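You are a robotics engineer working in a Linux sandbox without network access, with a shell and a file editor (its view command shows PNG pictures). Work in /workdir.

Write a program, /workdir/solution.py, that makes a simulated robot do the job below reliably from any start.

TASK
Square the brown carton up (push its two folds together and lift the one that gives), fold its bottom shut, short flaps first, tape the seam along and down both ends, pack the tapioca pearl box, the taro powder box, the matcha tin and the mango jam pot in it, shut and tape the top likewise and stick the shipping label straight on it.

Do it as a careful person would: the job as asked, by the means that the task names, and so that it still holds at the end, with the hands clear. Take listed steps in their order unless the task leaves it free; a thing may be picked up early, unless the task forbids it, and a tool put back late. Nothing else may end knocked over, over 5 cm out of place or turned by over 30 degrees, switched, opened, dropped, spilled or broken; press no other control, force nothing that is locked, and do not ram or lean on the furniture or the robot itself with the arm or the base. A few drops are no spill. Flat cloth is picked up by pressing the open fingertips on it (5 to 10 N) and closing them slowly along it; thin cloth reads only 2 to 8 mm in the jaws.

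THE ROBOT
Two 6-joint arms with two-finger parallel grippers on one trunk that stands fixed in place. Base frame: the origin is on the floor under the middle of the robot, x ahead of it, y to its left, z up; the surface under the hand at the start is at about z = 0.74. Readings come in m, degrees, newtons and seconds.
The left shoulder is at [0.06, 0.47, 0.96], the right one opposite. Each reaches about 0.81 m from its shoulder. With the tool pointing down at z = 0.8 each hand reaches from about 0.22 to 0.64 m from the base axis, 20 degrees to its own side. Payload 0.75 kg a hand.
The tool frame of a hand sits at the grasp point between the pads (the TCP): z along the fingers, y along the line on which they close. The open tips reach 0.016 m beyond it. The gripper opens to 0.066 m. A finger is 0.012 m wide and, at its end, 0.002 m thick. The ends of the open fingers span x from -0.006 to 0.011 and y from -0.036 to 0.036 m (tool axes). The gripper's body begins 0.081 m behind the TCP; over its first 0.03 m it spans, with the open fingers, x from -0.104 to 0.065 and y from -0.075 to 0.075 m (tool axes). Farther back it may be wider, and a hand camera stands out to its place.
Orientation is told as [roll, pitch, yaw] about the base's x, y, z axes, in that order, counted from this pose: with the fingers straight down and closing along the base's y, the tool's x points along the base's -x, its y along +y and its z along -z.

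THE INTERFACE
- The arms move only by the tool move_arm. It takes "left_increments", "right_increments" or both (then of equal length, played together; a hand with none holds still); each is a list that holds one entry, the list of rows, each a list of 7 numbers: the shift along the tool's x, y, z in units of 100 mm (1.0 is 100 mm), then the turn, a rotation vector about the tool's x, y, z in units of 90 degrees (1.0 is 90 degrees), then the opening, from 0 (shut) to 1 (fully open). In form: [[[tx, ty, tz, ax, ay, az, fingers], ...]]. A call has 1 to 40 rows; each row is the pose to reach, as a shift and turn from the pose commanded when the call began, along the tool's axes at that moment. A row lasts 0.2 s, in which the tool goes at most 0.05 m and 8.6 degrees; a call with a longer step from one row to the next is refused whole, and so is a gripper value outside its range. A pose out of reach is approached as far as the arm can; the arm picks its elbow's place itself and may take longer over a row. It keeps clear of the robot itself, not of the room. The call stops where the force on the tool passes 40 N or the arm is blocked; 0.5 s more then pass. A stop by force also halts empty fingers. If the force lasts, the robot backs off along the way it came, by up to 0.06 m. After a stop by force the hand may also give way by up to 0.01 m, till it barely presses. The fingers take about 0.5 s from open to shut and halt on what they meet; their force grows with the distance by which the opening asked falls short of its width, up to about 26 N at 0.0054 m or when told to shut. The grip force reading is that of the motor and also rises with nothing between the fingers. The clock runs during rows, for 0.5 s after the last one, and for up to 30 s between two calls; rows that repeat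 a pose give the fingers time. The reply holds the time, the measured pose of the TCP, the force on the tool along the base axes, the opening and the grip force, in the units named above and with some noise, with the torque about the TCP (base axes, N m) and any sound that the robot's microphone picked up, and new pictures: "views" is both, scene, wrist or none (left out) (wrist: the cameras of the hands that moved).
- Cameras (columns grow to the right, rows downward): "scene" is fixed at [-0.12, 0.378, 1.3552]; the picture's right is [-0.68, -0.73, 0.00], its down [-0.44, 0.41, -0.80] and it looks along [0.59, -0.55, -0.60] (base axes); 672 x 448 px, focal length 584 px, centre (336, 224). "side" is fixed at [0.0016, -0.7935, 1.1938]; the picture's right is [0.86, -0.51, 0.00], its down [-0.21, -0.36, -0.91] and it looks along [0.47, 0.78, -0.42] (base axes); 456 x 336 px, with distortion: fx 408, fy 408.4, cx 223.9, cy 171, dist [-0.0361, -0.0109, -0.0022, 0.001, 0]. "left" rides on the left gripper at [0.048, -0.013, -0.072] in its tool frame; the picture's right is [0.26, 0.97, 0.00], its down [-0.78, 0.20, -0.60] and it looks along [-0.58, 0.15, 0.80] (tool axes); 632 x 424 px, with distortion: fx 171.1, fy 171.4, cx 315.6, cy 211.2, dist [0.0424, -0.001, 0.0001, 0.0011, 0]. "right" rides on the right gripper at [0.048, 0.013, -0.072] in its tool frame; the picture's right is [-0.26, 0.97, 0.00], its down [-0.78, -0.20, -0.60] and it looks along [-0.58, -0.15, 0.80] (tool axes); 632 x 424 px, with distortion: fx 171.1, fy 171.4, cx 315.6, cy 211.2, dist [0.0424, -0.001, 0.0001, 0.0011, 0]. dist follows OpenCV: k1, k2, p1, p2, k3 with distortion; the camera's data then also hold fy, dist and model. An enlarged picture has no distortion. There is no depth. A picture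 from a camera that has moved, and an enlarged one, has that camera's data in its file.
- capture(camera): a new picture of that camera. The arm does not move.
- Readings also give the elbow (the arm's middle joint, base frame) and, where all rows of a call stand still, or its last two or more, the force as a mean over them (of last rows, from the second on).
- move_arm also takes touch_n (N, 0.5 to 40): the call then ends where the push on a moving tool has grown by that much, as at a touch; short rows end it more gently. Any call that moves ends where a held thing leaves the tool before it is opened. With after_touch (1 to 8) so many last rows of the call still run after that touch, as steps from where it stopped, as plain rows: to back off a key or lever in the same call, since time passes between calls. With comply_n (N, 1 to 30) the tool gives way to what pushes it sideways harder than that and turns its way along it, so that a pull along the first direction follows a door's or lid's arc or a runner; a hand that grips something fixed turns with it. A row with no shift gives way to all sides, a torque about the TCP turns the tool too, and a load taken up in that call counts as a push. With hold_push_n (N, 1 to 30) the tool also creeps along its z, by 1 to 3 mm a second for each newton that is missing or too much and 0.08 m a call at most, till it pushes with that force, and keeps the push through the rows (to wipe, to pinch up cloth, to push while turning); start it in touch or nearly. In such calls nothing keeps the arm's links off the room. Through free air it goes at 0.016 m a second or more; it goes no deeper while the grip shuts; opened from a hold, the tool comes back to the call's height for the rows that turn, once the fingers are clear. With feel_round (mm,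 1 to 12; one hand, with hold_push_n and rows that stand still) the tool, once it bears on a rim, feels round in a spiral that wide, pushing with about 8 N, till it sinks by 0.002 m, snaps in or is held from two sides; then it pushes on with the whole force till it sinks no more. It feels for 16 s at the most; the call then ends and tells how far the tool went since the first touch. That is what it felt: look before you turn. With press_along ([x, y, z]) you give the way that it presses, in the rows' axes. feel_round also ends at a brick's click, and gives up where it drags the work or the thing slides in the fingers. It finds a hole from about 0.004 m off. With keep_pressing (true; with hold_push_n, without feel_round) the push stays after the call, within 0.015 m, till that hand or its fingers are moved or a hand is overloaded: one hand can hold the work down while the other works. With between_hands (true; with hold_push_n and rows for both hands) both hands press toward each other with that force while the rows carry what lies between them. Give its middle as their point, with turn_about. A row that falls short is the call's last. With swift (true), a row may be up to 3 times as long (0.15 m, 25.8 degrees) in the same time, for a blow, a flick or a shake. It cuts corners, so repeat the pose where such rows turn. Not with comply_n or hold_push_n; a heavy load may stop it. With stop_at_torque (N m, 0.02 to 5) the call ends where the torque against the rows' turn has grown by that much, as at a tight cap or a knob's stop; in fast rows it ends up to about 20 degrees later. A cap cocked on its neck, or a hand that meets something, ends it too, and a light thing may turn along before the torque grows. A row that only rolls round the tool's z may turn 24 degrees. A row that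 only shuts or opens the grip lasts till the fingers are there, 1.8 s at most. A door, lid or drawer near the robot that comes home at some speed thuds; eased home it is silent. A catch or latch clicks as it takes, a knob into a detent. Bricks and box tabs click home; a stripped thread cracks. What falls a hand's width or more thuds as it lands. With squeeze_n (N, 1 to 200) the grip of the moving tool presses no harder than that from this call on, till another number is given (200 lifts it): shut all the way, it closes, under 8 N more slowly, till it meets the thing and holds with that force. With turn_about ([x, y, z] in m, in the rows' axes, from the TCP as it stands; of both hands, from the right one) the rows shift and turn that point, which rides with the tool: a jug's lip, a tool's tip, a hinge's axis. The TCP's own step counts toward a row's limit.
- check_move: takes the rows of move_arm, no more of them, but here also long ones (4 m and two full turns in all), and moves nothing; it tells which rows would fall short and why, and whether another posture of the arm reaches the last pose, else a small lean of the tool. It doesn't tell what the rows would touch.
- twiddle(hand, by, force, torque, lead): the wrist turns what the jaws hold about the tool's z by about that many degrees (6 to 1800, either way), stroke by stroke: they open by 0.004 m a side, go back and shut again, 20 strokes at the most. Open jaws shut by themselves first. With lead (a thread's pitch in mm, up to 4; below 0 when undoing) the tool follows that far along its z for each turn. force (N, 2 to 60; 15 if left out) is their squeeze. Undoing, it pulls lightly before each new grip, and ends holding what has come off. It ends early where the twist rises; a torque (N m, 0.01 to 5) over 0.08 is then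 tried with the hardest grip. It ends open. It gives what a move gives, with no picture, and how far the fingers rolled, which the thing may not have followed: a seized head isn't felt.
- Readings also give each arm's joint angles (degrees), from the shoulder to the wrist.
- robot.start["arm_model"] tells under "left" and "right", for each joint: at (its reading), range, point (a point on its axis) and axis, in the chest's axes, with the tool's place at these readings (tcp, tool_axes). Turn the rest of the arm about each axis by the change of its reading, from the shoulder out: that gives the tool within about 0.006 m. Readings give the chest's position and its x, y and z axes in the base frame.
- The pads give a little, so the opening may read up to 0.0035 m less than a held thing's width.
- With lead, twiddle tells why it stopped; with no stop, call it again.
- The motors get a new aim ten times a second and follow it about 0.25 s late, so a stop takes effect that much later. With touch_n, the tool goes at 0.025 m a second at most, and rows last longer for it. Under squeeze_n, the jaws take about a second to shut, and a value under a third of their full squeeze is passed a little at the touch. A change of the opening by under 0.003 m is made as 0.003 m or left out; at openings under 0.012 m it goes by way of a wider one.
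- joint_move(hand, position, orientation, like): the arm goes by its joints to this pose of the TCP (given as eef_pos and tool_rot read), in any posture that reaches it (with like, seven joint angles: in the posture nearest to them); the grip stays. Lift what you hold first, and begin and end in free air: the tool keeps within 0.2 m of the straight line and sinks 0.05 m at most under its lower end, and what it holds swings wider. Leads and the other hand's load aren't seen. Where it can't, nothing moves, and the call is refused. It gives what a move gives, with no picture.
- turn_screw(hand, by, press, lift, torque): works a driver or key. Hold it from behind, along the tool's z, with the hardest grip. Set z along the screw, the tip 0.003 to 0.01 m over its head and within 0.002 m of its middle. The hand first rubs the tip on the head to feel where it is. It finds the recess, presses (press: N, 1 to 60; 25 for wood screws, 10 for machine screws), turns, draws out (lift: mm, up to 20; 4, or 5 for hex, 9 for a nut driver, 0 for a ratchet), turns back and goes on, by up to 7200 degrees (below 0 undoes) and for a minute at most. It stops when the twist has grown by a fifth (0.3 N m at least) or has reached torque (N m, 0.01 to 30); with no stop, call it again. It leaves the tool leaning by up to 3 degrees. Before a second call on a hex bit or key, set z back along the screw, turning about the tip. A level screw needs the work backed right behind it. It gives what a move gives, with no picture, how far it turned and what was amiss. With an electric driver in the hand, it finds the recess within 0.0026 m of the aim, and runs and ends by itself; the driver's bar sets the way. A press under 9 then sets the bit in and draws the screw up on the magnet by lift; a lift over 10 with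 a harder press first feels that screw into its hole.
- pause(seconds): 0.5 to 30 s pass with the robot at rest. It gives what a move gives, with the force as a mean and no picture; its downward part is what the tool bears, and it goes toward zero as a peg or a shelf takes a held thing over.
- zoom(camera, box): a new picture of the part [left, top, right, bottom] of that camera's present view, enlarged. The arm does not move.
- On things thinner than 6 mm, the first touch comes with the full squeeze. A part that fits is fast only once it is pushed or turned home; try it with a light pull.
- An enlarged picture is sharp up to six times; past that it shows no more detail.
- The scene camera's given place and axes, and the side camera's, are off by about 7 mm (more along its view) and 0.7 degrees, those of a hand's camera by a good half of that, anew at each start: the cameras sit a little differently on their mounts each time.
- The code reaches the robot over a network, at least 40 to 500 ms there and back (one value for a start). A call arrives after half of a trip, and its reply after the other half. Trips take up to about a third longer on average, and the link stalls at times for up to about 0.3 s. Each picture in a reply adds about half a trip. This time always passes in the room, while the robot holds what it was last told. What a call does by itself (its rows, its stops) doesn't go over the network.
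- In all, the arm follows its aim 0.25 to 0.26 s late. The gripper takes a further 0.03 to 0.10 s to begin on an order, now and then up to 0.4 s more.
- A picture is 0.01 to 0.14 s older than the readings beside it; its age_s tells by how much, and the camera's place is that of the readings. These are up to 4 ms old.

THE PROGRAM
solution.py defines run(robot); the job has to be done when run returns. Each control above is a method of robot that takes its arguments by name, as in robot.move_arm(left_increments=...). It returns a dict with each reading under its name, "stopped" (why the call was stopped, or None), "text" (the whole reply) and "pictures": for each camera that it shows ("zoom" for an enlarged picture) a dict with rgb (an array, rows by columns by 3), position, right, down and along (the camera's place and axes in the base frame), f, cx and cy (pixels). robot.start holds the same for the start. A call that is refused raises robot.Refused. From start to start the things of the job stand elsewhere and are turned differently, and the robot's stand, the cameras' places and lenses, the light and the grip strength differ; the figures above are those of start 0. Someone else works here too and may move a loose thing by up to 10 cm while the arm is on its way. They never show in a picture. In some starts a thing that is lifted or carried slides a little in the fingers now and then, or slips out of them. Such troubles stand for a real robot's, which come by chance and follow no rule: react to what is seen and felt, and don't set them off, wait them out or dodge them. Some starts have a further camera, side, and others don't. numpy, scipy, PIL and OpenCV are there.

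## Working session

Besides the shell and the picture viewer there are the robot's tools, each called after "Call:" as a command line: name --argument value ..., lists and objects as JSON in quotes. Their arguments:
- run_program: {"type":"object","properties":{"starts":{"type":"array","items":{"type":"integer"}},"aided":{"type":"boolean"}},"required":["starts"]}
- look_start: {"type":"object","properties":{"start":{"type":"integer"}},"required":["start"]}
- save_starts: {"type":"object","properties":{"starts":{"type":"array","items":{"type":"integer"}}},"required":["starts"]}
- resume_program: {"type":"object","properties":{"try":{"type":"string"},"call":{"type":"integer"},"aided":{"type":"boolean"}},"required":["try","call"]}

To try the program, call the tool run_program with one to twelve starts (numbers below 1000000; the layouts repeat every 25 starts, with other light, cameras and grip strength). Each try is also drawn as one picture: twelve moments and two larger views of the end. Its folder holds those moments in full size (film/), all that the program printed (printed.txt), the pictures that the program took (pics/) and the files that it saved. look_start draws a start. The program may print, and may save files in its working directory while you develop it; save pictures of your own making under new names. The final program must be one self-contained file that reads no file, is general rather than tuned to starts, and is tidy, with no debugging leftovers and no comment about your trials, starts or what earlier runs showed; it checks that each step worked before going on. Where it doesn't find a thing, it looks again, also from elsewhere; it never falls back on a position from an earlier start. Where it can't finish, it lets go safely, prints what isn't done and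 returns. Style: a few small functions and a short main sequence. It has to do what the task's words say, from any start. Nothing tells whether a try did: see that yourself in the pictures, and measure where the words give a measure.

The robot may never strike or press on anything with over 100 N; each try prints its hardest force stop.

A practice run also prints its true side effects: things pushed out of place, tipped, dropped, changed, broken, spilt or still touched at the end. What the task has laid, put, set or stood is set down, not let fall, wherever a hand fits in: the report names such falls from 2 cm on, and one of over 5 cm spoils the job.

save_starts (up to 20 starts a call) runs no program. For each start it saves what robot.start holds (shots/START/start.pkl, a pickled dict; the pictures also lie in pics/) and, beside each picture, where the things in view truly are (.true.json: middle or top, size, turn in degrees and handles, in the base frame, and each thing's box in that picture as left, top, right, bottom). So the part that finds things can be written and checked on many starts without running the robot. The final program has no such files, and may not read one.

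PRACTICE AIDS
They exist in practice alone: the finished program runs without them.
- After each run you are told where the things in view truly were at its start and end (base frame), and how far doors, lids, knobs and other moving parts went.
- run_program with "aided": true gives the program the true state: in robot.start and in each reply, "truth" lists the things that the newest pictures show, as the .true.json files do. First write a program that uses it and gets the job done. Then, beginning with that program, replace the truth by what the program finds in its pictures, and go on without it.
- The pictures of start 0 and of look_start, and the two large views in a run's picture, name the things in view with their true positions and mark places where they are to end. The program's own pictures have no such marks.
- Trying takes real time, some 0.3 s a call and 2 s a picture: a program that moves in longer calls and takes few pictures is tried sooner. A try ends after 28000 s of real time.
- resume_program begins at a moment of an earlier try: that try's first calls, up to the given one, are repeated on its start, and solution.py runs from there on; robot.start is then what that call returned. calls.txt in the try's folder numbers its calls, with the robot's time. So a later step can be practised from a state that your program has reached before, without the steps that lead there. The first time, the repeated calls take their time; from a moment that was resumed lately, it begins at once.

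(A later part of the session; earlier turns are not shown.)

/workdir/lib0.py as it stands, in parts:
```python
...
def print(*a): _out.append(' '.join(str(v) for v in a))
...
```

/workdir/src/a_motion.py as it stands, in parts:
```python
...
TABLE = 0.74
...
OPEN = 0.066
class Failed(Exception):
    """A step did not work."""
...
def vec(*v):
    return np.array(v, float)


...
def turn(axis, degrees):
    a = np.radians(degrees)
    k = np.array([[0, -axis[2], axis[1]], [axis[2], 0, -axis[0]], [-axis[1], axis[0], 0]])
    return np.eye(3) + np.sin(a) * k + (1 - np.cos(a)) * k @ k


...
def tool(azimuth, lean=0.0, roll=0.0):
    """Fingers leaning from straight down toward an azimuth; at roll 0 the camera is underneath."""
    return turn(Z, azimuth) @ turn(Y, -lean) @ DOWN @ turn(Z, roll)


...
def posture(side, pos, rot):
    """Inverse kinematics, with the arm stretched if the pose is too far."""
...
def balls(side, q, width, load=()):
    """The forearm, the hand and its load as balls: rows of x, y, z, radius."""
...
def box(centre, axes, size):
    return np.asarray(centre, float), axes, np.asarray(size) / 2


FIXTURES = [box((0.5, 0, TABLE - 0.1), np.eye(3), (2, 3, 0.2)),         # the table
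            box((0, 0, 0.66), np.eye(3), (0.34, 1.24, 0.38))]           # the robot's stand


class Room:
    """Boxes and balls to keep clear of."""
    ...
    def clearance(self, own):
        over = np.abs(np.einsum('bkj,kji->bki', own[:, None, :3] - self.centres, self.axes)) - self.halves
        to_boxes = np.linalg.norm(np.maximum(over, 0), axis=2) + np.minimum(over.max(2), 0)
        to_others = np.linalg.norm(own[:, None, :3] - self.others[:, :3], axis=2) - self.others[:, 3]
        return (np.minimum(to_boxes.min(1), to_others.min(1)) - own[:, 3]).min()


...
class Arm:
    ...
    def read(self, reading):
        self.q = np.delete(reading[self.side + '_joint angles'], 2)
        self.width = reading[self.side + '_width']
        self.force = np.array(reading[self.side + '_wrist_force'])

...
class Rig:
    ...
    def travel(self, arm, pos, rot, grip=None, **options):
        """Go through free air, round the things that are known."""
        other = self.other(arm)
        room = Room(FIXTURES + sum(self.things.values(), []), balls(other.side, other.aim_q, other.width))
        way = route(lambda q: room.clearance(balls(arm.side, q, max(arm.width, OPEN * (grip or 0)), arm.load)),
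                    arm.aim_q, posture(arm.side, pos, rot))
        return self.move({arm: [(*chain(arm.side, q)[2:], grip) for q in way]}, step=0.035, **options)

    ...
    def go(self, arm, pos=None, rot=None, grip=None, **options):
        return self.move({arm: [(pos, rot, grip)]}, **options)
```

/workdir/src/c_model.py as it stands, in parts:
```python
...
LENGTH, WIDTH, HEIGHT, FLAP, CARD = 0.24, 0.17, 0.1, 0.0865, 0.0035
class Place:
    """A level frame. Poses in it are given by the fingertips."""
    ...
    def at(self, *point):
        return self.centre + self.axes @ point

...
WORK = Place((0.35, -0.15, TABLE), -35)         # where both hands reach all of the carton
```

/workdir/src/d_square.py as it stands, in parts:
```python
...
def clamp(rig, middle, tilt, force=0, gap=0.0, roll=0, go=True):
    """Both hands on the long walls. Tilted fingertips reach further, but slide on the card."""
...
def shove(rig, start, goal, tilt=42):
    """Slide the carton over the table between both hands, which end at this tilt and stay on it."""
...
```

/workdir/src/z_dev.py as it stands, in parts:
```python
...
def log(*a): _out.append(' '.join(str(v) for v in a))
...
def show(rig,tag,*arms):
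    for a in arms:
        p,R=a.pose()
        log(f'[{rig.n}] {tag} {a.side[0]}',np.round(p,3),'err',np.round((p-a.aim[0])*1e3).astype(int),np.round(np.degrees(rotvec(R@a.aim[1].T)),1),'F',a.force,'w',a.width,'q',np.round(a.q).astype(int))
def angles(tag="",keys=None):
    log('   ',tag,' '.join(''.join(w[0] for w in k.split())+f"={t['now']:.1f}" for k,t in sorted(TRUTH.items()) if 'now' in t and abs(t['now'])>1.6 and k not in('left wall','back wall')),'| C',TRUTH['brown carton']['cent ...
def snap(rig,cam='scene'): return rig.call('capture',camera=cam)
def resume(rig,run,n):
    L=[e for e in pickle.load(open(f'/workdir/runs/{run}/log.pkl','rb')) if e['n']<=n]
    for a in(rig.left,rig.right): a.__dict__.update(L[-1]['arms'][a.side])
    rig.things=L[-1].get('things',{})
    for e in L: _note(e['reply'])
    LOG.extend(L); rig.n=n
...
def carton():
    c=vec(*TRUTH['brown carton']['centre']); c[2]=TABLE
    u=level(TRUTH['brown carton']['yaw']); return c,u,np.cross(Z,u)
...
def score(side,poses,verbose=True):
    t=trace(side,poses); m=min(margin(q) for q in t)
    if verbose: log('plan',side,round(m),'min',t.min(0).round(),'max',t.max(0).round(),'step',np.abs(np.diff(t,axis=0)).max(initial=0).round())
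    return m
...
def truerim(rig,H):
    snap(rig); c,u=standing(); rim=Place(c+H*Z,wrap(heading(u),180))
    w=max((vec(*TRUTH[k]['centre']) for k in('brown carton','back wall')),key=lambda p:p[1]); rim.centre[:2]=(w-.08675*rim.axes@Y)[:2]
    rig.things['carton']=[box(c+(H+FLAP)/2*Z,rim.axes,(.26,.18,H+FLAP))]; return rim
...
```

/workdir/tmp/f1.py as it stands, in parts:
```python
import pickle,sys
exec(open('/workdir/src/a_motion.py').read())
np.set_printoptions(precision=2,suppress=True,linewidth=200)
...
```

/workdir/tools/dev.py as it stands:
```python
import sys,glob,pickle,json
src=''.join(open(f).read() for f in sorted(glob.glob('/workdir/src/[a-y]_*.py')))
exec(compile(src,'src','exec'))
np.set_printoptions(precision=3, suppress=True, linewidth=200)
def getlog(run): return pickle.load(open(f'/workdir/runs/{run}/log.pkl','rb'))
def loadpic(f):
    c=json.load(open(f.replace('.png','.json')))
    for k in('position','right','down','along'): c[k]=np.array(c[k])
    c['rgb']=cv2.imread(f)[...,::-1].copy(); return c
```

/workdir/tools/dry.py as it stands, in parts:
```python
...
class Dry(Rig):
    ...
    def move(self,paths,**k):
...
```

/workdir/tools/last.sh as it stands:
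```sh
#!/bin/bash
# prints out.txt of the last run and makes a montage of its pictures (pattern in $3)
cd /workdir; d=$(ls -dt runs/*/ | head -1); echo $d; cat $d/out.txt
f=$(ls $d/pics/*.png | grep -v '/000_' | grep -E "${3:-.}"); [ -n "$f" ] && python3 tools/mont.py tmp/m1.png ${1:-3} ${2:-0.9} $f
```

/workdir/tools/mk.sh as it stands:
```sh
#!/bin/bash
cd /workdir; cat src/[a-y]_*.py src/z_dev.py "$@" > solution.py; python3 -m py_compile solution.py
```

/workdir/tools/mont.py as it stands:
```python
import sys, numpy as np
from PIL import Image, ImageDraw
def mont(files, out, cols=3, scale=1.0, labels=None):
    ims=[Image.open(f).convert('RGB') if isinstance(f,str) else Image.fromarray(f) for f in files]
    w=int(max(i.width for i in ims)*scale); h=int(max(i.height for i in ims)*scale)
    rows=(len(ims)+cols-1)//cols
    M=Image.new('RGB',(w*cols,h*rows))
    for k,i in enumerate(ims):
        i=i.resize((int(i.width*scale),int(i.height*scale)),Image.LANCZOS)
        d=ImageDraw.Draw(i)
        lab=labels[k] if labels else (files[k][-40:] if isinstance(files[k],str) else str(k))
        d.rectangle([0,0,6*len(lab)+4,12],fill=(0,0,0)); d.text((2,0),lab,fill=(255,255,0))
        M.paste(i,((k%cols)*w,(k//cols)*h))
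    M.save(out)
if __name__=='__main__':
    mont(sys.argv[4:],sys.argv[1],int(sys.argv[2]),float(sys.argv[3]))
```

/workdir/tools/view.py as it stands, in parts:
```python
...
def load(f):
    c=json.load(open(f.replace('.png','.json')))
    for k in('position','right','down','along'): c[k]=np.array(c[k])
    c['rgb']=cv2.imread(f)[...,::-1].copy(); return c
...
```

```bash
cd /workdir && cat tmp/g2.py tmp/g1.py; cat tools/calib1.py tools/calib2.py
```

```text
exec(open('/workdir/tools/dev.py').read())
import os
ims=[]
for s in map(int,sys.argv[1:]):
  for cn in('scene',):
    cam=loadpic(f'shots/{s}/pics/000_{cn}.png')
    xs=np.arange(.1,.9,.0023); ys=np.arange(.42,-.8,-.0023); G=np.stack([*np.meshgrid(xs,ys),np.full((len(ys),len(xs)),.745)],-1)
    uv=project(cam,G).astype(np.float32); im=cv2.remap(cam['rgb'],uv[...,0],uv[...,1],cv2.INTER_LINEAR)[...,::-1].copy()
    for x in(.2,.3,.6,.7): i=int((x-.1)/.0023); im[::4,i]=255
    cv2.putText(im,str(s),(5,20),0,.7,(255,255,255),2); ims.append(im)
cv2.imwrite('tmp/m1.png',np.vstack([np.hstack(ims[i:i+4]) for i in range(0,len(ims),4)]))
exec(open('/workdir/tools/dev.py').read())
ALL=pickle.load(open('tmp/layouts.pkl','rb'))
def ground(cam,uv,z):
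    uv=np.atleast_2d(uv).astype(float)
    if 'dist' in cam:
        K=np.array([[cam['f'],0,cam['cx']],[0,cam.get('fy',cam['f']),cam['cy']],[0,0,1]]); n=cv2.undistortPoints(uv[:,None],K,np.array(cam['dist']))[:,0]
    else: n=(uv-[cam['cx'],cam['cy']])/cam['f']
    d=cam['along']+n[:,:1]*cam['right']+n[:,1:]*cam['down']; return cam['position']+d*((z-cam['position'][2])/d[:,2:])
def dist(p,c,u): return (np.array(p[:2])-c[:2])@u[:2]
for s in range(25):
    T=ALL[s]; c=vec(*T['brown carton']['centre']); u=level(T['brown carton']['yaw']); v=np.cross(Z,u); out=[]
    for k in(s,s+25):
      for cn in('scene','side','right'):
        f=f'shots/{k}/pics/000_{cn}.png'
        if not glob.glob(f): continue
        cam=loadpic(f); r=cam['rgb'].astype(float); m=((r[...,0]>2.1*r[...,1])&(r[...,0]>70)&(r[...,1]<1.4*r[...,2])).astype(np.uint8)
        n,lab,st,ce=cv2.connectedComponentsWithStats(m)
        for i in range(1,n):
            p=ground(cam,ce[i],.79)[0]
            if st[i,4]>150 and p[1]<-.3 and len(out)<2: out.append((cn[:2],p[:2].round(2).tolist(),int(dist(p,c,u)*1e3-290)))
    gaps={}
    for n,t in T.items():
        if 'size' in t and 'centre' in t and 'carton' not in n and n!='leaflet':
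            a=level(t['yaw']); b=np.cross(Z,a); rnd='tin' in n or 'pot' in n
            P=[vec(*t['centre'])+i*a*t['size'][0]/2+j*b*t['size'][1]/2 for i in(-1,1) for j in(-1,1)] if not rnd else [vec(*t['centre'])+.027*u]
            if min(abs((p-c)@v) for p in P)<.16: key='feed' if 'label' in n else 'good'; gaps[key]=min(gaps.get(key,999),int(min(-.12-(p-c)@u for p in P)*1e3))
    print(s,c[:2],T['brown carton']['yaw'],gaps,out,T.get('leaflet',{}).get('centre'))
import sys,glob,pickle; sys.path.insert(0,'/workdir/tools')
from view import *
from mont import mont
from scipy.optimize import least_squares
from scipy.ndimage import map_coordinates, gaussian_filter
def moved(cam,x):
    c=dict(cam); R=Rot.from_rotvec(x[3:6]).as_matrix()
    c['position']=cam['position']+x[:3]
    for k in('right','down','along'): c[k]=R@cam[k]
    return c
def edges(c):
    # base frame for yaw -90; (p0,p1,outward)
    E=[]
    for s in(1,-1):
        E+=[((s*.1365,-.056,.752),(s*.1365,-.285,.752),(s,0,0)),((s*.1365,.114,.742),(s*.1365,-.04,.742),(s,0,0))]
    E+=[((-.045,.121,.745),(.045,.121,.745),(0,1,0)),((-.045,-.291,.75),(.045,-.291,.75),(0,-1,0))]
    for s in(1,-1): E+=[((s*.055,.118,.745),(s*.13,.118,.745),(0,1,0)),((s*.055,-.288,.752),(s*.13,-.288,.752),(0,-1,0))]
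    P=[];N=[]
    for a,b,n in E:
        a,b=A(*a),A(*b); k=int(np.linalg.norm(b-a)/.004)
        P+=[a+(b-a)*t+A(c[0],c[1],0) for t in np.linspace(0,1,k)]; N+=[n]*k
    return np.array(P),np.array(N,float)
def fit(cam,c):
    rgb=gaussian_filter(cam['rgb'].astype(float),(.6,.6,0)); S=rgb.sum(2)+20
    ch=(rgb[...,0]-rgb[...,1])/S
    P,N=edges(c); T=np.cross(N,Z); x=np.zeros(6); H,W=ch.shape
    for rad in(25,12,6,3,3):
        cm=moved(cam,x); uv=project(cm,P); t=project(cm,P+T*1e-3)-uv; n=np.c_[t[:,1],-t[:,0]]; n/=np.linalg.norm(n,axis=1)[:,None]
        n*=np.sign(((project(cm,P+N*1e-3)-uv)*n).sum(1))[:,None]
        o=np.arange(-rad-3,rad+3.01,.25); Q=uv[:,None]+n[:,None]*o[None,:,None]
        s=map_coordinates(ch,[Q[...,1],Q[...,0]],order=1); br=map_coordinates(S,[Q[...,1],Q[...,0]],order=1)
        g=s[:,:-8]-s[:,8:]; g[(br[:,8:]<170)|(br[:,:-8]<170)]=0; k=g[:,8:-8].argmax(1)+8; i=np.arange(len(P))
        ok=(g[i,k]>.04)&(uv[:,0]>5)&(uv[:,0]<W-5)&(uv[:,1]>5)&(uv[:,1]<H-5)&((P-cm['position'])@cm['along']>.05)
        w=np.clip(g-g[i,k][:,None]*.5,0,None)*(abs(np.arange(g.shape[1])[None]-k[:,None])<8)+1e-12; tgt=uv+n*((w*o[None,4:-4]).sum(1)/w.sum(1))[:,None]
        f=lambda x:np.r_[((project(moved(cam,x),P[ok])-tgt[ok])*n[ok]).sum(1),x[:3]/.03,x[3:]/.1]
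        r=least_squares(f,x,loss='cauchy',f_scale=rad/5); x=r.x
    sd=np.sqrt(np.diag(np.linalg.inv(r.jac.T@r.jac)))
    im=cam['rgb'].copy()
    for p,o_ in zip(project(moved(cam,x),P),ok):
        if abs(p).max()<2000: cv2.circle(im,(int(p[0]),int(p[1])),1,(0,255,0) if o_ else (255,0,0),-1)
    fit.m=(P[ok],tgt[ok],n[ok],{k:v for k,v in cam.items() if k!='rgb'})
    return x,sd,np.median(abs(r.fun[:-6])),im
if __name__=='__main__':
  out={}
  for d,c in(('006_start9',(.39,-.105)),('006_start3',(.44,-.105))):
    L=[e for e in pickle.load(open(f'runs/{d}/log.pkl','rb'))]
    caps=[(L[i-1],e) for i,e in enumerate(L) if e['name']=='capture']
    fs=[f for f in sorted(glob.glob(f'runs/{d}/pics/*.png')) if '000_' not in f]; ims=[]; out[d]=[]
    for f,(pe,e) in zip(fs,caps):
        h=e['args']['camera']; cam=load(f); x,sd,res,im=fit(cam,c); ims.append(im)
        r=pe['reply']; p=np.array(r[h+'_eef_pos']); R=from_rpy(r[h+'_tool_rot'])
        dp=x[:3]+Rot.from_rotvec(x[3:]).apply(p-cam['position'])-(p-cam['position'])
        print(h[0],np.round(q6(r[h+'_joint angles'])).astype(int),'dTCP',np.round(dp*1e3).astype(int),'drot',np.round(np.degrees(x[3:]),1),'tool',np.round(np.degrees(R.T@x[3:]),1),'sd %.1f %.1f res %.2f'%(sd[:3].max()*1e3,np.degrees(sd[3:].max()),res))
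        out[d].append(dict(m=fit.m,h=h,q=q6(r[h+'_joint angles']),x=x,sd=sd,res=res,cam=cam['position'],p=p,R=R,cmd=pe['cmd'][h]))
    mont(ims,f'tmp/{d}.png',5,.6)
  pickle.dump(out,open('tmp/calib.pkl','wb'))
import sys,glob,pickle; sys.path.insert(0,'/workdir/tools')
from view import *
from scipy.optimize import least_squares
D=pickle.load(open('tmp/calib.pkl','rb'))
def grav(h,q):
    J,p,R=chain(h,q); e=J[2][0]; w=J[3][0]
    M=[(0.8,SH[h]*.3+e*.7,1),(0.32,e*.65+w*.35,2),(0.41,e*.17+w*.83,3),(.12,w+R[:,2]*.04,4),(.75,w+R[:,2]*.11-R[:,0]*.02,5)]
    return np.array([sum(np.cross(c-J[j][0],-9.8*m*Z)@J[j][1] for m,c,k in M if k>=j) for j in range(6)])
def camera(o,x,mode):
    h,q=o['h'],o['q']; tau=o['tau']
    dq=x[:6].copy()
    if 'f' in mode: dq[1]+=x[12]*tau[1]; dq[2]+=x[13]*tau[2]; dq[3]+=x[14]*tau[3]; dq[4]+=x[15]*tau[4]
    if 'b' in mode: dq[3]+=x[16]*np.tanh(tau[3]/.1); dq[4]+=x[17]*np.tanh(tau[4]/.1); dq[5]+=x[18]*np.tanh(tau[5]/.03)
    _,p0,Ra=chain(h,q); _,p1,Rb=chain(h,q+dq)
    cam=dict(o['m'][3]); M=Rb@Rot.from_rotvec(np.radians(x[9:12])).as_matrix()@Ra.T
    cam['position']=p1+Rb@(Ra.T@(cam['position']-p0)+x[6:9]*1e-3)
    if 's' in mode: cam['position']=cam['position']+x[19:22]*1e-3
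    for k in('right','down','along'): cam[k]=M@cam[k]
    return cam
for d in D:
  for h in('right','left'):
    O=[o for o in D[d] if o['h']==h]
    for o in O: o['tau']=grav(h,o['q'])
    for mode in('','f','fb','fbs'):
        def f(x):
            return np.concatenate([((project(camera(o,x,mode),o['m'][0][::3])-o['m'][1][::3])*o['m'][2][::3]).sum(1) for o in O]+[x/np.r_[[3]*6,[3]*3,[.4]*3,[1]*7,[5]*3]])
        r=least_squares(f,np.zeros(22),loss='cauchy',f_scale=1,diff_step=None,x_scale=1)
        print(d,h,mode,'med %.2f'%np.median(abs(r.fun)),np.round(r.x,1))
```

```bash
cd /workdir
cat > src/f_goods.py <<'E'


# ---------------------------------------------------------------- the goods

GOODS = {'tapioca pearl box': (0.095, 0.052, 0.04), 'taro powder box': (0.085, 0.05, 0.036),
         'matcha tin': (0.054, 0.054, 0.041), 'mango jam pot': (0.054, 0.054, 0.041)}
BITE = 0.007                            # from the top of a thing down to the grasp point
PACKING = 15, 180                       # the lean and roll with which a hand fits into the carton


def hold(name, place, spin, lean, roll):
    """The pose of a hand that holds one of the goods across its width."""
    return place.at(0, 0, GOODS[name][2] - BITE), place.axes @ tool(spin, lean, roll)


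def solid(name, place):
    size = vec(*GOODS[name])
    if size[0] > size[1]:
        return [box(place.at(0, 0, size[2] / 2), place.axes, size)]
    return [box(place.at(0, 0, size[2] / 2), turn(Z, a), size * (0.92, 0.4, 1)) for a in range(0, 180, 45)]


def ease(rig, arm, name, pos, rot):
    """How well an arm can come down to this pose; below 0 it can't."""
    room = Room(FIXTURES[1:] + [b for key, boxes in rig.things.items() if key != name for b in boxes], NOTHING)
    postures = [posture(arm.side, pos + up * Z, rot) for up in (0, 0.07)]
    joints = min(map(margin, postures))
    if joints < 8:
        return -1
    return min((joints - 8) / 20, room.clearance(balls(arm.side, postures[0], OPEN)) / 0.015, 1)


def grips(name, styles):
    length, width, _ = GOODS[name]
    return [(spin, *style) for spin in range(0, 360, 180 if length > width else 20) for style in styles]


def best_grip(rig, arm, name, place, styles):
    return max((ease(rig, arm, name, *hold(name, place, *grip)), grip) for grip in grips(name, styles))


def plan_carry(rig, name, place, spots):
    """The best arm, grip and spot for bringing a thing to one of the spots, which are (merit, place)."""
    styles = [(lean, roll) for lean in (0, 15, 30, 45) for roll in (0, 180)]
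    takes = sorted(((ease(rig, arm, name, *hold(name, place, *grip)) - 0.002 * grip[1], k, grip)
                    for k, arm in enumerate((rig.left, rig.right)) for grip in grips(name, styles)), reverse=True)
    best, plan = 0, None
    for take, k, grip in takes[:30]:
        arm = (rig.left, rig.right)[k]
        for merit, spot in spots:
            if min(take, merit) > best + 0.01:
                value = min(take, merit, ease(rig, arm, name, *hold(name, spot, *grip)))
                if value > best:
                    best, plan = value, (arm, grip, spot)
    return plan


def pick(rig, arm, name, place, grip):
    pos, rot = hold(name, place, *grip)
    rig.travel(arm, pos + 0.07 * Z, rot, 1)
    rig.go(arm, pos, step=0.012)
    rig.go(arm, grip=0)
    length, width, height = GOODS[name]
    if abs(arm.width - width) > 0.006:
        raise Failed(f'the {name} is not in the fingers')
    del rig.things[name]
    arm.load = [(*rot.T @ (place.at(end * (length - width) / 2, 0, height / 2) - pos), 0.033) for end in (-1, 1)]
    arm.weight = 1.3, np.zeros(3)
    rig.go(arm, pos + 0.07 * Z)


def put(rig, arm, pos, rot, height, grip=1):
    """Come straight down from a height, let go and go back up."""
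    rig.travel(arm, pos + height * Z, rot)
    rig.go(arm, pos + 0.02 * Z, step=0.02)
    arm.load, arm.weight = [], (0, np.zeros(3))
    rig.go(arm, pos, step=0.006)
    rig.go(arm, grip=grip)
    rig.go(arm, pos + height * Z, step=0.02)


def slot_pose(name, carton, end, side):
    """The hand is nearly as wide as the carton, so it swings its fingers toward the side."""
    _, width, height = GOODS[name]
    swing = turn(X, 15 * side)
    low_edge = vec(end * 0.055, side * 0.015, 2 * CARD)
    pos = low_edge + swing @ vec(0, side * width / 2, height - BITE)
    return carton.at(*pos), carton.axes @ swing @ tool(90 - 90 * end, *PACKING)
E
python3 - <<'E'
import re
p='/workdir/src/a_motion.py'; s=open(p).read()
s=s.replace("""# the robot's stand

""","""# the robot's stand
NOTHING = np.array([[9.0, 9, 9, 0]])

""",1); open(p,'w').write(s)
E
cat > exp/e30.py <<'E'
def trueplace(name): t=TRUTH[name]; return Place((*t['centre'][:2],TABLE),t['yaw'])
def main(rig):
    resume(rig,'063_start9',230); L,R=rig.left,rig.right
    rim=truerim(rig,.1035); P=Place(rim.centre-.1035*Z,rim.yaw); log(P.centre,P.yaw)
    for n in GOODS: rig.things[n]=solid(n,trueplace(n))
    for name,(end,side) in zip(GOODS,((1,1),(-1,1),(1,-1),(-1,-1))):
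        snap(rig); place=trueplace(name); e,g=best_grip(rig,R,name,place,[PACKING]); log(name,'direct',e,g)
        if e<.3:
            spots=[]
            for a in(-.08,-.04,0):
                for yaw in(0,-30,30):
                    s=Place(P.at(a,.2,0),P.yaw+yaw); spots.append((best_grip(rig,R,name,s,[PACKING])[0],s))
            log([round(m,2) for m,_ in spots])
            arm,g,s=plan_carry(rig,name,place,spots); log(arm.side,g,s.centre,s.yaw)
            if arm is L: rig.travel(R,vec(.35,-.3,1.08),tool(30,10))
            pick(rig,arm,name,place,g); show(rig,'picked',arm); put(rig,arm,*hold(name,s,*g),.07); rig.things[name]=solid(name,s)
            if arm is L: rig.travel(L,vec(.3,.2,1.0),tool(-60,20))
            snap(rig); place=trueplace(name); log('at',place.centre,place.yaw); e,g=best_grip(rig,R,name,place,[PACKING])
        pick(rig,R,name,place,g); show(rig,'picked',R)
        p,Rm=slot_pose(name,P,end,side); score('right',[(p+h*Z,Rm) for h in(0,.1,.21)])
        put(rig,R,p,Rm,.21,(GOODS[name][1]+.009)/OPEN); snap(rig,'right'); t=TRUTH[name]; log('in',P.axes.T@(vec(*t['centre'])-P.centre),t['yaw'],t['tilt']); angles()
E
tools/mk.sh exp/e30.py
```

```text
(no output)
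```

Call:
resume_program --try "063_start9" --call 230 --aided true

```text
start 9: the program ran to its end; ended at 707 s after 68 calls; force stops 1, the hardest at 51 N; side effects: parcel matcha is still touched; parcel back top is still touched; picture: runs/064_start9/film.png
truly, at the start (base frame, m): brown carton middle [0.39, -0.105, 0.742], turned -90.0 degrees; tapioca pearl box middle [0.25, 0.088, 0.76], turned -162.0 degrees; brown carton inside top [0.345, -0.105, 0.828], turned -90.0 degrees; taro powder box middle [0.399, 0.269, 0.758], turned 6.0 degrees; matcha tin middle [0.445, 0.09, 0.76], turned -90.0 degrees; mango jam pot middle [0.379, 0.181, 0.76], turned -120.0 degrees; shipping label middle [0.555, 0.14, 0.815], turned -90.0 degrees; brown carton left bottom flap middle [0.3, -0.07, 0.749], turned to 0.0 degrees (shut 90.0, open 0.0); brown carton front bottom flap middle [0.296, -0.105, 0.742], turned to 0.0 degrees (shut 90.0, open 0.0); brown carton left wall middle [0.39, -0.07, 0.749], turned to 2.0 degrees (shut 90.0, open 0.0); label feeder middle [0.581, 0.14, 0.777], turned -90.0 degrees; brown carton back bottom flap middle [0.296, -0.275, 0.752], turned to 0.0 degrees (shut 90.0, open 0.0); brown carton left top flap middle [0.48, -0.07, 0.749], turned to 0.0 degrees (shut 90.0, open 0.0); brown carton back wall middle [0.39, -0.275, 0.752], turned to 178.0 degrees (shut 90.0, open 0.0); brown carton front top flap middle [0.484, -0.105, 0.742], turned to 0.0 degrees (shut 90.0, open 0.0); brown carton right bottom flap middle [0.3, -0.31, 0.745], turned to -0.0 degrees (shut 90.0, open 0.0)
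truly, at the end (base frame, m): brown carton middle [0.392, -0.141, 0.793], turned -20.0 degrees; tapioca pearl box middle [0.424, -0.214, 0.767], turned 160.0 degrees; taro powder box middle [0.32, -0.178, 0.766], turned -20.0 degrees; matcha tin middle [0.404, -0.271, 0.833], turned -56.0 degrees; mango jam pot middle [0.379, 0.181, 0.76], turned -120.0 degrees; shipping label middle [0.555, 0.14, 0.815], turned -90.0 degrees; brown carton right top flap middle [0.477, -0.265, 0.883], turned to 0.1 degrees (shut 90.0, open 0.0); brown carton back top flap middle [0.336, -0.3, 0.886], turned to 8.0 degrees (shut 90.0, open 0.0); brown carton right wall middle [0.478, -0.265, 0.793], turned to 89.7 degrees (shut 90.0, open 0.0); brown carton back wall middle [0.334, -0.305, 0.792], turned to 90.3 degrees (shut 90.0, open 0.0); brown carton right bottom flap middle [0.437, -0.25, 0.746], turned to 89.8 degrees (shut 90.0, open 0.0); brown carton back bottom flap middle [0.349, -0.264, 0.742], turned to 89.8 degrees (shut 90.0, open 0.0); brown carton front top flap middle [0.393, -0.141, 0.887], turned to -0.5 degrees (shut 90.0, open 0.0); brown carton front bottom flap middle [0.378, -0.182, 0.742], turned to 90.1 degrees (shut 90.0, open 0.0); brown carton left bottom flap middle [0.289, -0.196, 0.746], turned to 89.8 degrees (shut 90.0, open 0.0); brown carton left top flap middle [0.249, -0.182, 0.883], turned to 1.1 degrees (shut 90.0, open 0.0)
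truly, parts that move: brown carton left bottom flap turns from 90 (shut) to 0 (open) degrees: 0 at the start, 0 to 90 on the way, 89.8 at the end; brown carton front bottom flap turns from 90 (shut) to 0 (open) degrees: 0 at the start, 0 to 90.3 on the way, 90.1 at the end; brown carton left wall turns from 90 (shut) to 0 (open) degrees: 2 at the start, 2 to 89.8 on the way, 89.7 at the end; brown carton back bottom flap turns from 90 (shut) to 0 (open) degrees: 0 at the start, 0 to 90 on the way, 89.8 at the end; brown carton left top flap turns from 90 (shut) to 0 (open) degrees: 0 at the start, 0 to 3.5 on the way, 1.1 at the end; brown carton back wall turns from 90 (shut) to 0 (open) degrees: 178 at the start, 90.2 to 178 on the way, 90.3 at the end; brown carton front top flap turns from 90 (shut) to 0 (open) degrees: 0 at the start, -0.5 to 1.5 on the way, -0.5 at the end; brown carton right bottom flap turns from 90 (shut) to 0 (open) degrees: -0 at the start, -0 to 90 on the way, 89.8 at the end
```

```bash
cd /workdir && tools/last.sh 3 .7 right
```

```text
runs/064_start9/
[ 0.3603 -0.2285  0.74  ] -20.0
tapioca pearl box direct -1 (0, 15, 180)
[np.float64(0.59), np.float64(0.63), np.float64(0.82), np.float64(0.53), np.float64(0.49), np.float64(0.75), np.float64(0.42), np.float64(0.31), np.float64(0.66)]
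left (0, 15, 0) [ 0.3536 -0.0132  0.74  ] -50.0
[237] picked l [0.25  0.089 0.842] err [ 0  1 -1] [ 0.1 -0.3  0.1] F [ 0.1 -0.3 -4.2] w 0.0515 q [  56   26   98   19   61 -116]
at [ 0.351 -0.012  0.74 ] -50.0
[248] picked r [ 0.35  -0.012  0.838] err [-1  0 -5] [-0.5  0.4  0.1] F [ 0.7  0.6 -4.8] w 0.0515 q [53 43 67 14 68 97]
plan right 14 min [  37.    4.  100.  -14.   19. -119.] max [  37.   25.  116.   -6.   55. -108.] step 5.0
in [0.0549 0.0354 0.027 ] 160.0 0
     bbf=89.8 fbf=90.1 lbf=89.9 rbf=89.8 rw=89.7 | C [0.393, -0.141, 0.792] -20.0 90
taro powder box direct -1 (180, 15, 180)
[np.float64(0.57), np.float64(0.61), np.float64(0.8), np.float64(0.5), np.float64(0.47), np.float64(0.73), np.float64(0.4), np.float64(0.29), np.float64(0.64)]
left (0, 15, 0) [ 0.3536 -0.0132  0.74  ] -50.0
[261] picked l [0.4   0.27  0.841] err [1 1 2] [ 0.2 -0.1  0.4] F [ 0.6 -0.4 -4.3] w 0.0486 q [ 35  14 118 -14  38  52]
at [ 0.352 -0.017  0.74 ] -50.0
[272] picked r [ 0.351 -0.017  0.837] err [-1  0 -2] [-0.3  0.1  0.2] F [ 0.5  0.9 -3.8] w 0.0486 q [52 42 68 14 67 96]
plan right 34 min [ 38.   4. 102.  22.  39.  28.] max [ 38.  26. 116.  34.  72.  49.] step 5.0
in [-0.0552  0.0337  0.025 ] -20.0 0
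     bbf=89.8 fbf=90.1 lbf=89.8 rbf=89.8 rw=89.7 | C [0.393, -0.141, 0.792] -20.0 90
matcha tin direct -1 (340, 15, 180)
[np.float64(0.88), np.float64(0.83), np.float64(0.83), np.float64(0.69), np.float64(0.76), np.float64(0.76), np.float64(0.6), np.float64(0.66), np.float64(0.66)]
left (0, 30, 180) [ 0.3536 -0.0132  0.74  ] -20.0
[284] picked l [0.444 0.09  0.844] err [-1  0  0] [ 0.1 -0.3  0. ] F [ 0.9 -1.3 -3. ] w 0.049 q [ 35  34  88  37  45 101]
at [ 0.349 -0.016  0.74 ] -21.0
[296] picked r [ 0.348 -0.017  0.844] err [-1 -1  0] [ 0.2 -0.1  0.3] F [ 0.4  1.3 -2.9] w 0.0524 q [  62   36   79  -14   54 -131]
plan right 41 min [  40.   10.   93.  -27.   51. -119.] max [  40.   29.  108.  -21.   84. -104.] step 5.0
[298] STOP stopped in row 10 (right hand): the force on the tool passed its limit at 51 N (the readings are from after the stop); the commanded pose is now the m
Traceback (most recent call last):
  File "solution.py", line 680, in run
    try: main(rig)
         ~~~~^^^^^
  File "solution.py", line 767, in main
    put(rig,R,p,Rm,.21,(GOODS[name][1]+.009)/OPEN); snap(rig,'right'); t=TRUTH[name]; log('in',P.axes.T@(vec(*t['centre'])-P.centre),t['yaw'],t['tilt']); angles()
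    ~~~^^^^^^^^^^^^^^^^^^^^^^^^^^^^^^^^^^^^^^^^^^^
  File "solution.py", line 629, in put
    rig.go(arm, pos + 0.02 * Z, step=0.02)
    ~~~~~~^^^^^^^^^^^^^^^^^^^^^^^^^^^^^^^^
  File "solution.py", line 287, in go
    return self.move({arm: [(pos, rot, grip)]}, **options)
           ~~~~~~~~~^^^^^^^^^^^^^^^^^^^^^^^^^^^^^^^^^^^^^^
  File "solution.py", line 736, in _devmove
    return must(r) if STRICT[0] and 'touch_n' not in k else r
           ~~~~^^^
  File "solution.py", line 718, in must
    if r['stopped'] or 'short by' in r['text']: raise Failed('stop')
                                                ^^^^^^^^^^^^^^^^^^^^
<run_path>.Failed: stop
```

```bash
cd /workdir && ls runs/064_start9/film runs/064_start9/pics | head -40; python3 - <<'E'
import pickle
L=pickle.load(open('runs/064_start9/log.pkl','rb'))
for e in L[-3:]: print(e['n'],e['reply']['text'][:900])
E
python3 tools/mont.py tmp/m1.png 2 1 runs/064_start9/film/*end*.png 2>/dev/null || echo no
```

```text
runs/064_start9/film:
00_430s.png
01_453s.png
02_506s.png
03_521s.png
04_522s.png
05_551s.png
06_583s.png
07_584s.png
08_616s.png
09_643s.png
10_685s.png
11_707s.png

runs/064_start9/pics:
278_scene.json
278_scene.png
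279_scene.json
279_scene.png
280_scene.json
280_scene.png
293_scene.json
293_scene.png
305_right.json
305_right.png
306_scene.json
306_scene.png
319_scene.json
319_scene.png
329_right.json
329_right.png
330_scene.json
330_scene.png
344_scene.json
344_scene.png
296 clock: 697.7
left_eef_pos: [0.2941, 0.201, 1.0025]
left_tool_rot: [-2.0, -20.9, -60.2]
left_wrist_force: [2.2, -1.9, 0.6]
left_ft_torque: [0.0, -0.04, -0.02]
left_width: 0.066
left_grasp_force: 0.0
left_joint angles: [44.9, -11.4, 0.0, 116.3, 8.9, 55.8, -19.5]
left_elbow: [0.0589, 0.471, 1.2661]
right_eef_pos: [0.3475, -0.0158, 0.8484]
right_tool_rot: [0.7, 16.2, -160.1]
right_wrist_force: [0.4, 1.3, -2.9]
right_ft_torque: [0.08, -0.1, 0.05]
right_width: 0.0524
right_grasp_force: 24.6
right_joint angles: [61.8, 36.1, 0.0, 79.0, -14.1, 54.0, -130.8]
right_elbow: [0.1659, -0.2722, 1.167]
right joints allow a turn about the tool's z of: [300.0, -40.0]
chest position: [0.0, -0.0001, 0.96]
chest axes: [[1.0, 0.0, 0.0], [0.0, 1.0, 0.0], [0.0, 0.0, 1.0]]
297 clock: 703.5
left_eef_pos: [0.2938, 0.2013, 1.0027]
left_tool_rot: [-2.0, -20.9, -60.1]
left_wrist_force: [0.6, -1.1, -0.4]
left_ft_torque: [0.02, -0.02, 0.01]
left_width: 0.066
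left_grasp_force: 0.1
left_joint angles: [44.8, -11.5, 0.0, 116.3, 8.9, 55.8, -19.5]
left_elbow: [0.0589, 0.471, 1.2661]
right_eef_pos: [0.4027, -0.2787, 1.002]
right_tool_rot: [16.3, 16.1, 164.2]
right_wrist_force: [-0.1, -0.4, 1.1]
right_ft_torque: [0.15, -0.05, 0.04]
right_width: 0.0524
right_grasp_force: 24.9
right_joint angles: [40.2, 9.4, 0.0, 92.1, -22.3, 84.1, -118.2]
right_elbow: [0.1421, -0.4, 1.2459]
right joints allow a turn about the tool's z of: [290.0, -50.0]
chest position: [0.0, -0.0001, 0.96]
chest axes: [[1.0, 0.0, 0.0], [0.0, 1.0, 0.0], [0.0, 0.0, 1.0]]
298 clock: 706.5
left_eef_pos: [0.2937, 0.2014, 1.0028]
left_tool_rot: [-2.1, -20.9, -60.1]
left_wrist_force: [0.5, -0.5, 0.7]
left_ft_torque: [0.09, 0.03, -0.01]
left_width: 0.066
left_grasp_force: 0.0
left_joint angles: [44.8, -11.5, 0.0, 116.3, 8.9, 55.8, -19.5]
left_elbow: [0.0589, 0.471, 1.2661]
right_eef_pos: [0.4073, -0.2656, 0.8516]
right_tool_rot: [14.9, 17.9, 168.2]
right_wrist_force: [-0.9, 0.2, 5.7]
right_ft_torque: [-0.16, 0.16, 0.04]
right_width: 0.0524
right_grasp_force: 24.9
right_joint angles: [41.7, 21.1, 0.0, 106.5, -27.7, 57.5, -108.0]
right_elbow: [0.182, -0.3608, 1.218]
right joints allow a turn about the tool's z of: [280.0, -60.0]
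chest position: [-0.0001, -0.0001, 0.96]
chest axes: [[1.0, 0.0, 0.0001], [0.0, 1.0, -0.0001], [-0.0001, 0.0001, 1.0]]
stops so far: 1, the hardest at 51 N
stopped in row 10 (right hand): the force on the tool passed its limit at 51 N (the r
no
```

View /workdir/runs/064_start9/film.png

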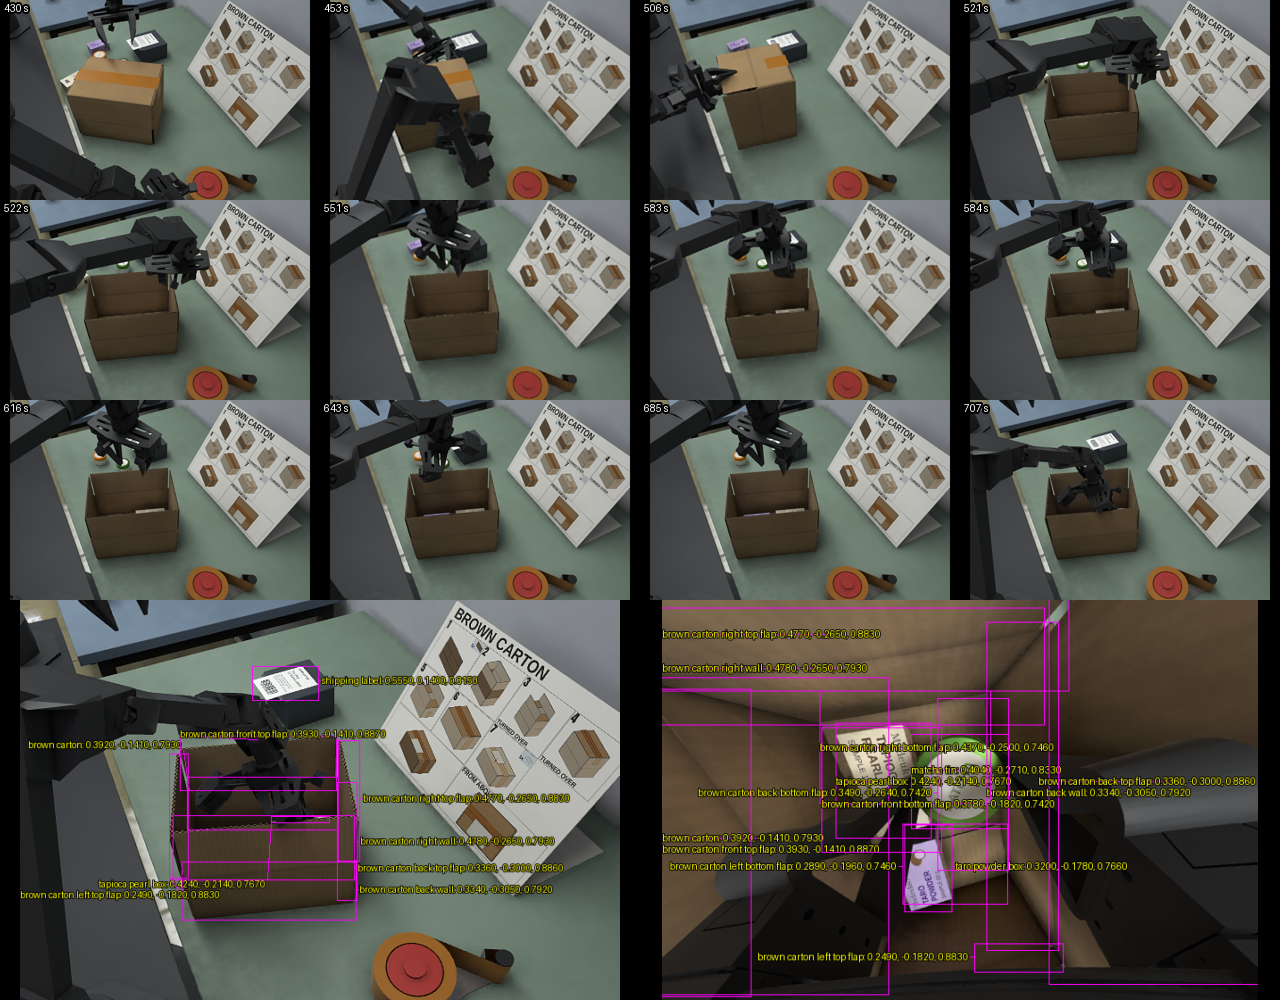

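```bash
cd /workdir && python3 - <<'E'
p='src/f_goods.py'; s=open(p).read()
i=s.index('def put(')
s=s[:i]+'''def put(rig, arm, pos, rot, way=(0.07 * Z,), grip=1):
    """Come down by way of these offsets, let go and go back."""
    rig.travel(arm, pos + way[0], rot)
    rig.move({arm: [(pos + offset, rot, None) for offset in (*way[1:], 0.015 * Z)]}, step=0.012)
    arm.load, arm.weight = [], (0, np.zeros(3))
    rig.go(arm, pos, step=0.005)
    rig.go(arm, grip=grip)
    rig.move({arm: [(pos + offset, rot, None) for offset in way[::-1]]}, step=0.02)


def stow(rig, name, carton, end, side):
    """The hand is nearly as wide as the carton: it swings its fingers aside and threads in end by end."""
    _, width, height = GOODS[name]
    swing = turn(X, 15 * side)
    pos = vec(end * 0.055, side * 0.012, 2 * CARD) + swing @ vec(0, side * width / 2, height - BITE)
    way = [carton.axes @ vec(0, side * out, up) for out, up in
           ((0.002, 0.21), (0.002, 0.08), (-0.009, 0.068), (-0.009, 0.04), (0, 0.03))]
    put(rig, rig.right, carton.at(*pos), carton.axes @ swing @ tool(90 - 90 * end, *PACKING), way, 1)
'''
open(p,'w').write(s)
p='exp/e30.py'; s=open(p).read()
s=s.replace("put(rig,arm,*hold(name,s,*g),.07)","put(rig,arm,*hold(name,s,*g))")
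s=s.replace("""        p,Rm=slot_pose(name,P,end,side); score('right',[(p+h*Z,Rm) for h in(0,.1,.21)])
        put(rig,R,p,Rm,.21,(GOODS[name][1]+.009)/OPEN);""","        stow(rig,name,P,end,side);")
s=s.replace("log([round(m,2) for m,_ in spots])","pass")
s+="""    rig.travel(R,P.at(0,0,.3),tool(30,0)); snap(rig,'right')
    for name in GOODS: t=TRUTH[name]; log('in',P.axes.T@(vec(*t['centre'])-P.centre),t['yaw'],t['tilt'])
    rim=truerim(rig,.1035); shove(rig,Place(rim.at(0,0,-.02),rim.yaw),Place(WORK.at(0,0,.0835),WORK.yaw)); w=Place(WORK.at(0,0,.0835),WORK.yaw); clamp(rig,w,42); clamp(rig,w,42,gap=.03)
    rim=truerim(rig,.1035); log(rim.centre,rim.yaw); angles()
"""
open(p,'w').write(s)
E
tools/mk.sh exp/e30.py
```

```text
(no output)
```

Call:
resume_program --try "063_start9" --call 230 --aided true

```text
start 9: the program ran to its end; ended at 827 s after 110 calls; force stops 0; side effects: none; picture: runs/065_start9/film.png
truly, at the start (base frame, m): brown carton middle [0.39, -0.105, 0.742], turned -90.0 degrees; tapioca pearl box middle [0.25, 0.088, 0.76], turned -162.0 degrees; brown carton inside top [0.345, -0.105, 0.828], turned -90.0 degrees; taro powder box middle [0.399, 0.269, 0.758], turned 6.0 degrees; matcha tin middle [0.445, 0.09, 0.76], turned -90.0 degrees; mango jam pot middle [0.379, 0.181, 0.76], turned -120.0 degrees; shipping label middle [0.555, 0.14, 0.815], turned -90.0 degrees; brown carton left bottom flap middle [0.3, -0.07, 0.749], turned to 0.0 degrees (shut 90.0, open 0.0); brown carton front bottom flap middle [0.296, -0.105, 0.742], turned to 0.0 degrees (shut 90.0, open 0.0); brown carton left wall middle [0.39, -0.07, 0.749], turned to 2.0 degrees (shut 90.0, open 0.0); label feeder middle [0.581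, 0.14, 0.777], turned -90.0 degrees; brown carton back bottom flap middle [0.296, -0.275, 0.752], turned to 0.0 degrees (shut 90.0, open 0.0); brown carton left top flap middle [0.48, -0.07, 0.749], turned to 0.0 degrees (shut 90.0, open 0.0); brown carton back wall middle [0.39, -0.275, 0.752], turned to 178.0 degrees (shut 90.0, open 0.0); brown carton front top flap middle [0.484, -0.105, 0.742], turned to 0.0 degrees (shut 90.0, open 0.0); brown carton right bottom flap middle [0.3, -0.31, 0.745], turned to -0.0 degrees (shut 90.0, open 0.0)
truly, at the end (base frame, m): brown carton middle [0.428, -0.102, 0.792], turned -35.0 degrees; tapioca pearl box middle [0.45, -0.167, 0.767], turned 142.0 degrees; brown carton inside top [0.378, -0.173, 0.748], turned -35.0 degrees; taro powder box middle [0.356, -0.111, 0.765], turned -35.0 degrees; matcha tin middle [0.401, -0.235, 0.768], turned -75.0 degrees; mango jam pot middle [0.31, -0.17, 0.768], turned 106.0 degrees; shipping label middle [0.555, 0.14, 0.815], turned -90.0 degrees; brown carton back wall middle [0.328, -0.245, 0.793], turned to 90.3 degrees (shut 90.0, open 0.0); brown carton back top flap middle [0.328, -0.245, 0.886], turned to -1.4 degrees (shut 90.0, open 0.0); brown carton front top flap middle [0.427, -0.103, 0.886], turned to 1.1 degrees (shut 90.0, open 0.0); brown carton back bottom flap middle [0.353, -0.209, 0.742], turned to 89.9 degrees (shut 90.0, open 0.0); brown carton left wall middle [0.278, -0.103, 0.792], turned to 89.7 degrees (shut 90.0, open 0.0); brown carton left top flap middle [0.279, -0.104, 0.882], turned to 1.1 degrees (shut 90.0, open 0.0); brown carton left bottom flap middle [0.314, -0.128, 0.746], turned to 89.7 degrees (shut 90.0, open 0.0); brown carton right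 bottom flap middle [0.442, -0.219, 0.746], turned to 89.7 degrees (shut 90.0, open 0.0); brown carton right wall middle [0.477, -0.244, 0.792], turned to 89.7 degrees (shut 90.0, open 0.0)
truly, parts that move: brown carton left bottom flap turns from 90 (shut) to 0 (open) degrees: 0 at the start, 0 to 89.9 on the way, 89.7 at the end; brown carton front bottom flap turns from 90 (shut) to 0 (open) degrees: 0 at the start, 0 to 90.1 on the way, 90 at the end; brown carton left wall turns from 90 (shut) to 0 (open) degrees: 2 at the start, 2 to 89.7 on the way, 89.7 at the end; brown carton back bottom flap turns from 90 (shut) to 0 (open) degrees: 0 at the start, 0 to 89.9 on the way, 89.9 at the end; brown carton left top flap turns from 90 (shut) to 0 (open) degrees: 0 at the start, 0 to 1.1 on the way, 1.1 at the end; brown carton back wall turns from 90 (shut) to 0 (open) degrees: 178 at the start, 90.3 to 178 on the way, 90.3 at the end; brown carton front top flap turns from 90 (shut) to 0 (open) degrees: 0 at the start, 0 to 1.1 on the way, 1.1 at the end; brown carton right bottom flap turns from 90 (shut) to 0 (open) degrees: -0 at the start, -0 to 89.9 on the way, 89.7 at the end
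```

```bash
cd /workdir && tools/last.sh 3 .7 right | cut -c1-150; tail -1 runs/065*/calls.txt
```

```text
runs/065_start9/
[ 0.3603 -0.2285  0.74  ] -20.0
tapioca pearl box direct -1 (0, 15, 180)
left (0, 15, 0) [ 0.3536 -0.0132  0.74  ] -50.0
[237] picked l [0.25  0.088 0.843] err [0 0 0] [ 0.2 -0.2 -0.1] F [ 0.1 -0.2 -4.3] w 0.0515 q [  56   26   98   19   61 -117]
at [ 0.352 -0.011  0.74 ] -50.0
[248] picked r [ 0.351 -0.011  0.839] err [-1  0 -4] [-0.4  0.3 -0. ] F [ 0.7  1.2 -5.7] w 0.0515 q [53 43 66 14 68 97]
in [0.0545 0.0364 0.027 ] 160.0 0
     bbf=89.8 fbf=90.1 lbf=89.9 rbf=89.8 rw=89.7 | C [0.391, -0.147, 0.792] -20.0 90
taro powder box direct -1 (180, 15, 180)
left (0, 15, 0) [ 0.3536 -0.0132  0.74  ] -50.0
[260] picked l [0.399 0.269 0.84 ] err [0 0 1] [-0.2  0.2 -0. ] F [-1.2  0.4 -4.4] w 0.0486 q [ 35  14 118 -13  37  50]
at [ 0.351 -0.016  0.74 ] -50.0
[271] picked r [ 0.351 -0.017  0.837] err [ 0 -1 -2] [-0.3 -0.2  0. ] F [ 0.8  1.  -3.8] w 0.0486 q [52 42 69 14 67 97]
in [-0.0534  0.0375  0.025 ] -20.0 0
     bbf=89.8 fbf=90.1 lbf=89.8 rbf=89.8 rw=89.7 | C [0.391, -0.147, 0.792] -20.0 90
matcha tin direct -1 (340, 15, 180)
left (0, 30, 180) [ 0.3536 -0.0132  0.74  ] -20.0
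[283] picked l [0.446 0.09  0.845] err [1 0 1] [ 0.1 -0.2 -0.2] F [ 0.8  0.1 -3.5] w 0.0488 q [ 35  34  87  37  45 101]
at [ 0.351 -0.011  0.74 ] -21.0
[295] picked r [ 0.349 -0.01   0.842] err [-2  1 -2] [-0.3  0.   0.5] F [ 0.6  0.4 -2.9] w 0.0524 q [  62   38   76  -14   55 -131]
in [ 0.0546 -0.037   0.028 ] -60.0 0
     bbf=89.8 fbf=90.1 lbf=89.8 rbf=89.8 rw=89.7 | C [0.391, -0.147, 0.792] -20.0 90
mango jam pot direct -1 (340, 15, 180)
left (340, 0, 180) [ 0.3536 -0.0132  0.74  ] -20.0
[307] picked l [0.381 0.18  0.844] err [ 2 -1  0] [ 0.2 -0.  -0. ] F [ 1.  -0.3 -3.1] w 0.0513 q [41 24 98  3 57 79]
at [ 0.353 -0.014  0.74 ] -21.0
[318] picked r [ 0.35  -0.014  0.844] err [-3  0  0] [0.1 0.1 0.4] F [ 0.   1.5 -4.5] w 0.0527 q [  62   37   78  -14   55 -131]
in [-0.0564 -0.036   0.028 ] 121.0 0
     bbf=89.9 fbf=90.0 lbf=89.7 rbf=89.8 rw=89.7 | C [0.39, -0.148, 0.792] -20.0 90
in [0.0561 0.0465 0.027 ] 157.0 0
in [-0.0537  0.0385  0.025 ] -20.0 0
in [ 0.0546 -0.037   0.028 ] -60.0 0
in [-0.0564 -0.036   0.028 ] 121.0 0
[ 0.3782 -0.1731  0.8435] -35.0
     bbf=89.9 fbf=90.0 lbf=89.7 rbf=89.7 rw=89.7 | C [0.428, -0.102, 0.792] -35.0 90
340 827.0 s capture
```

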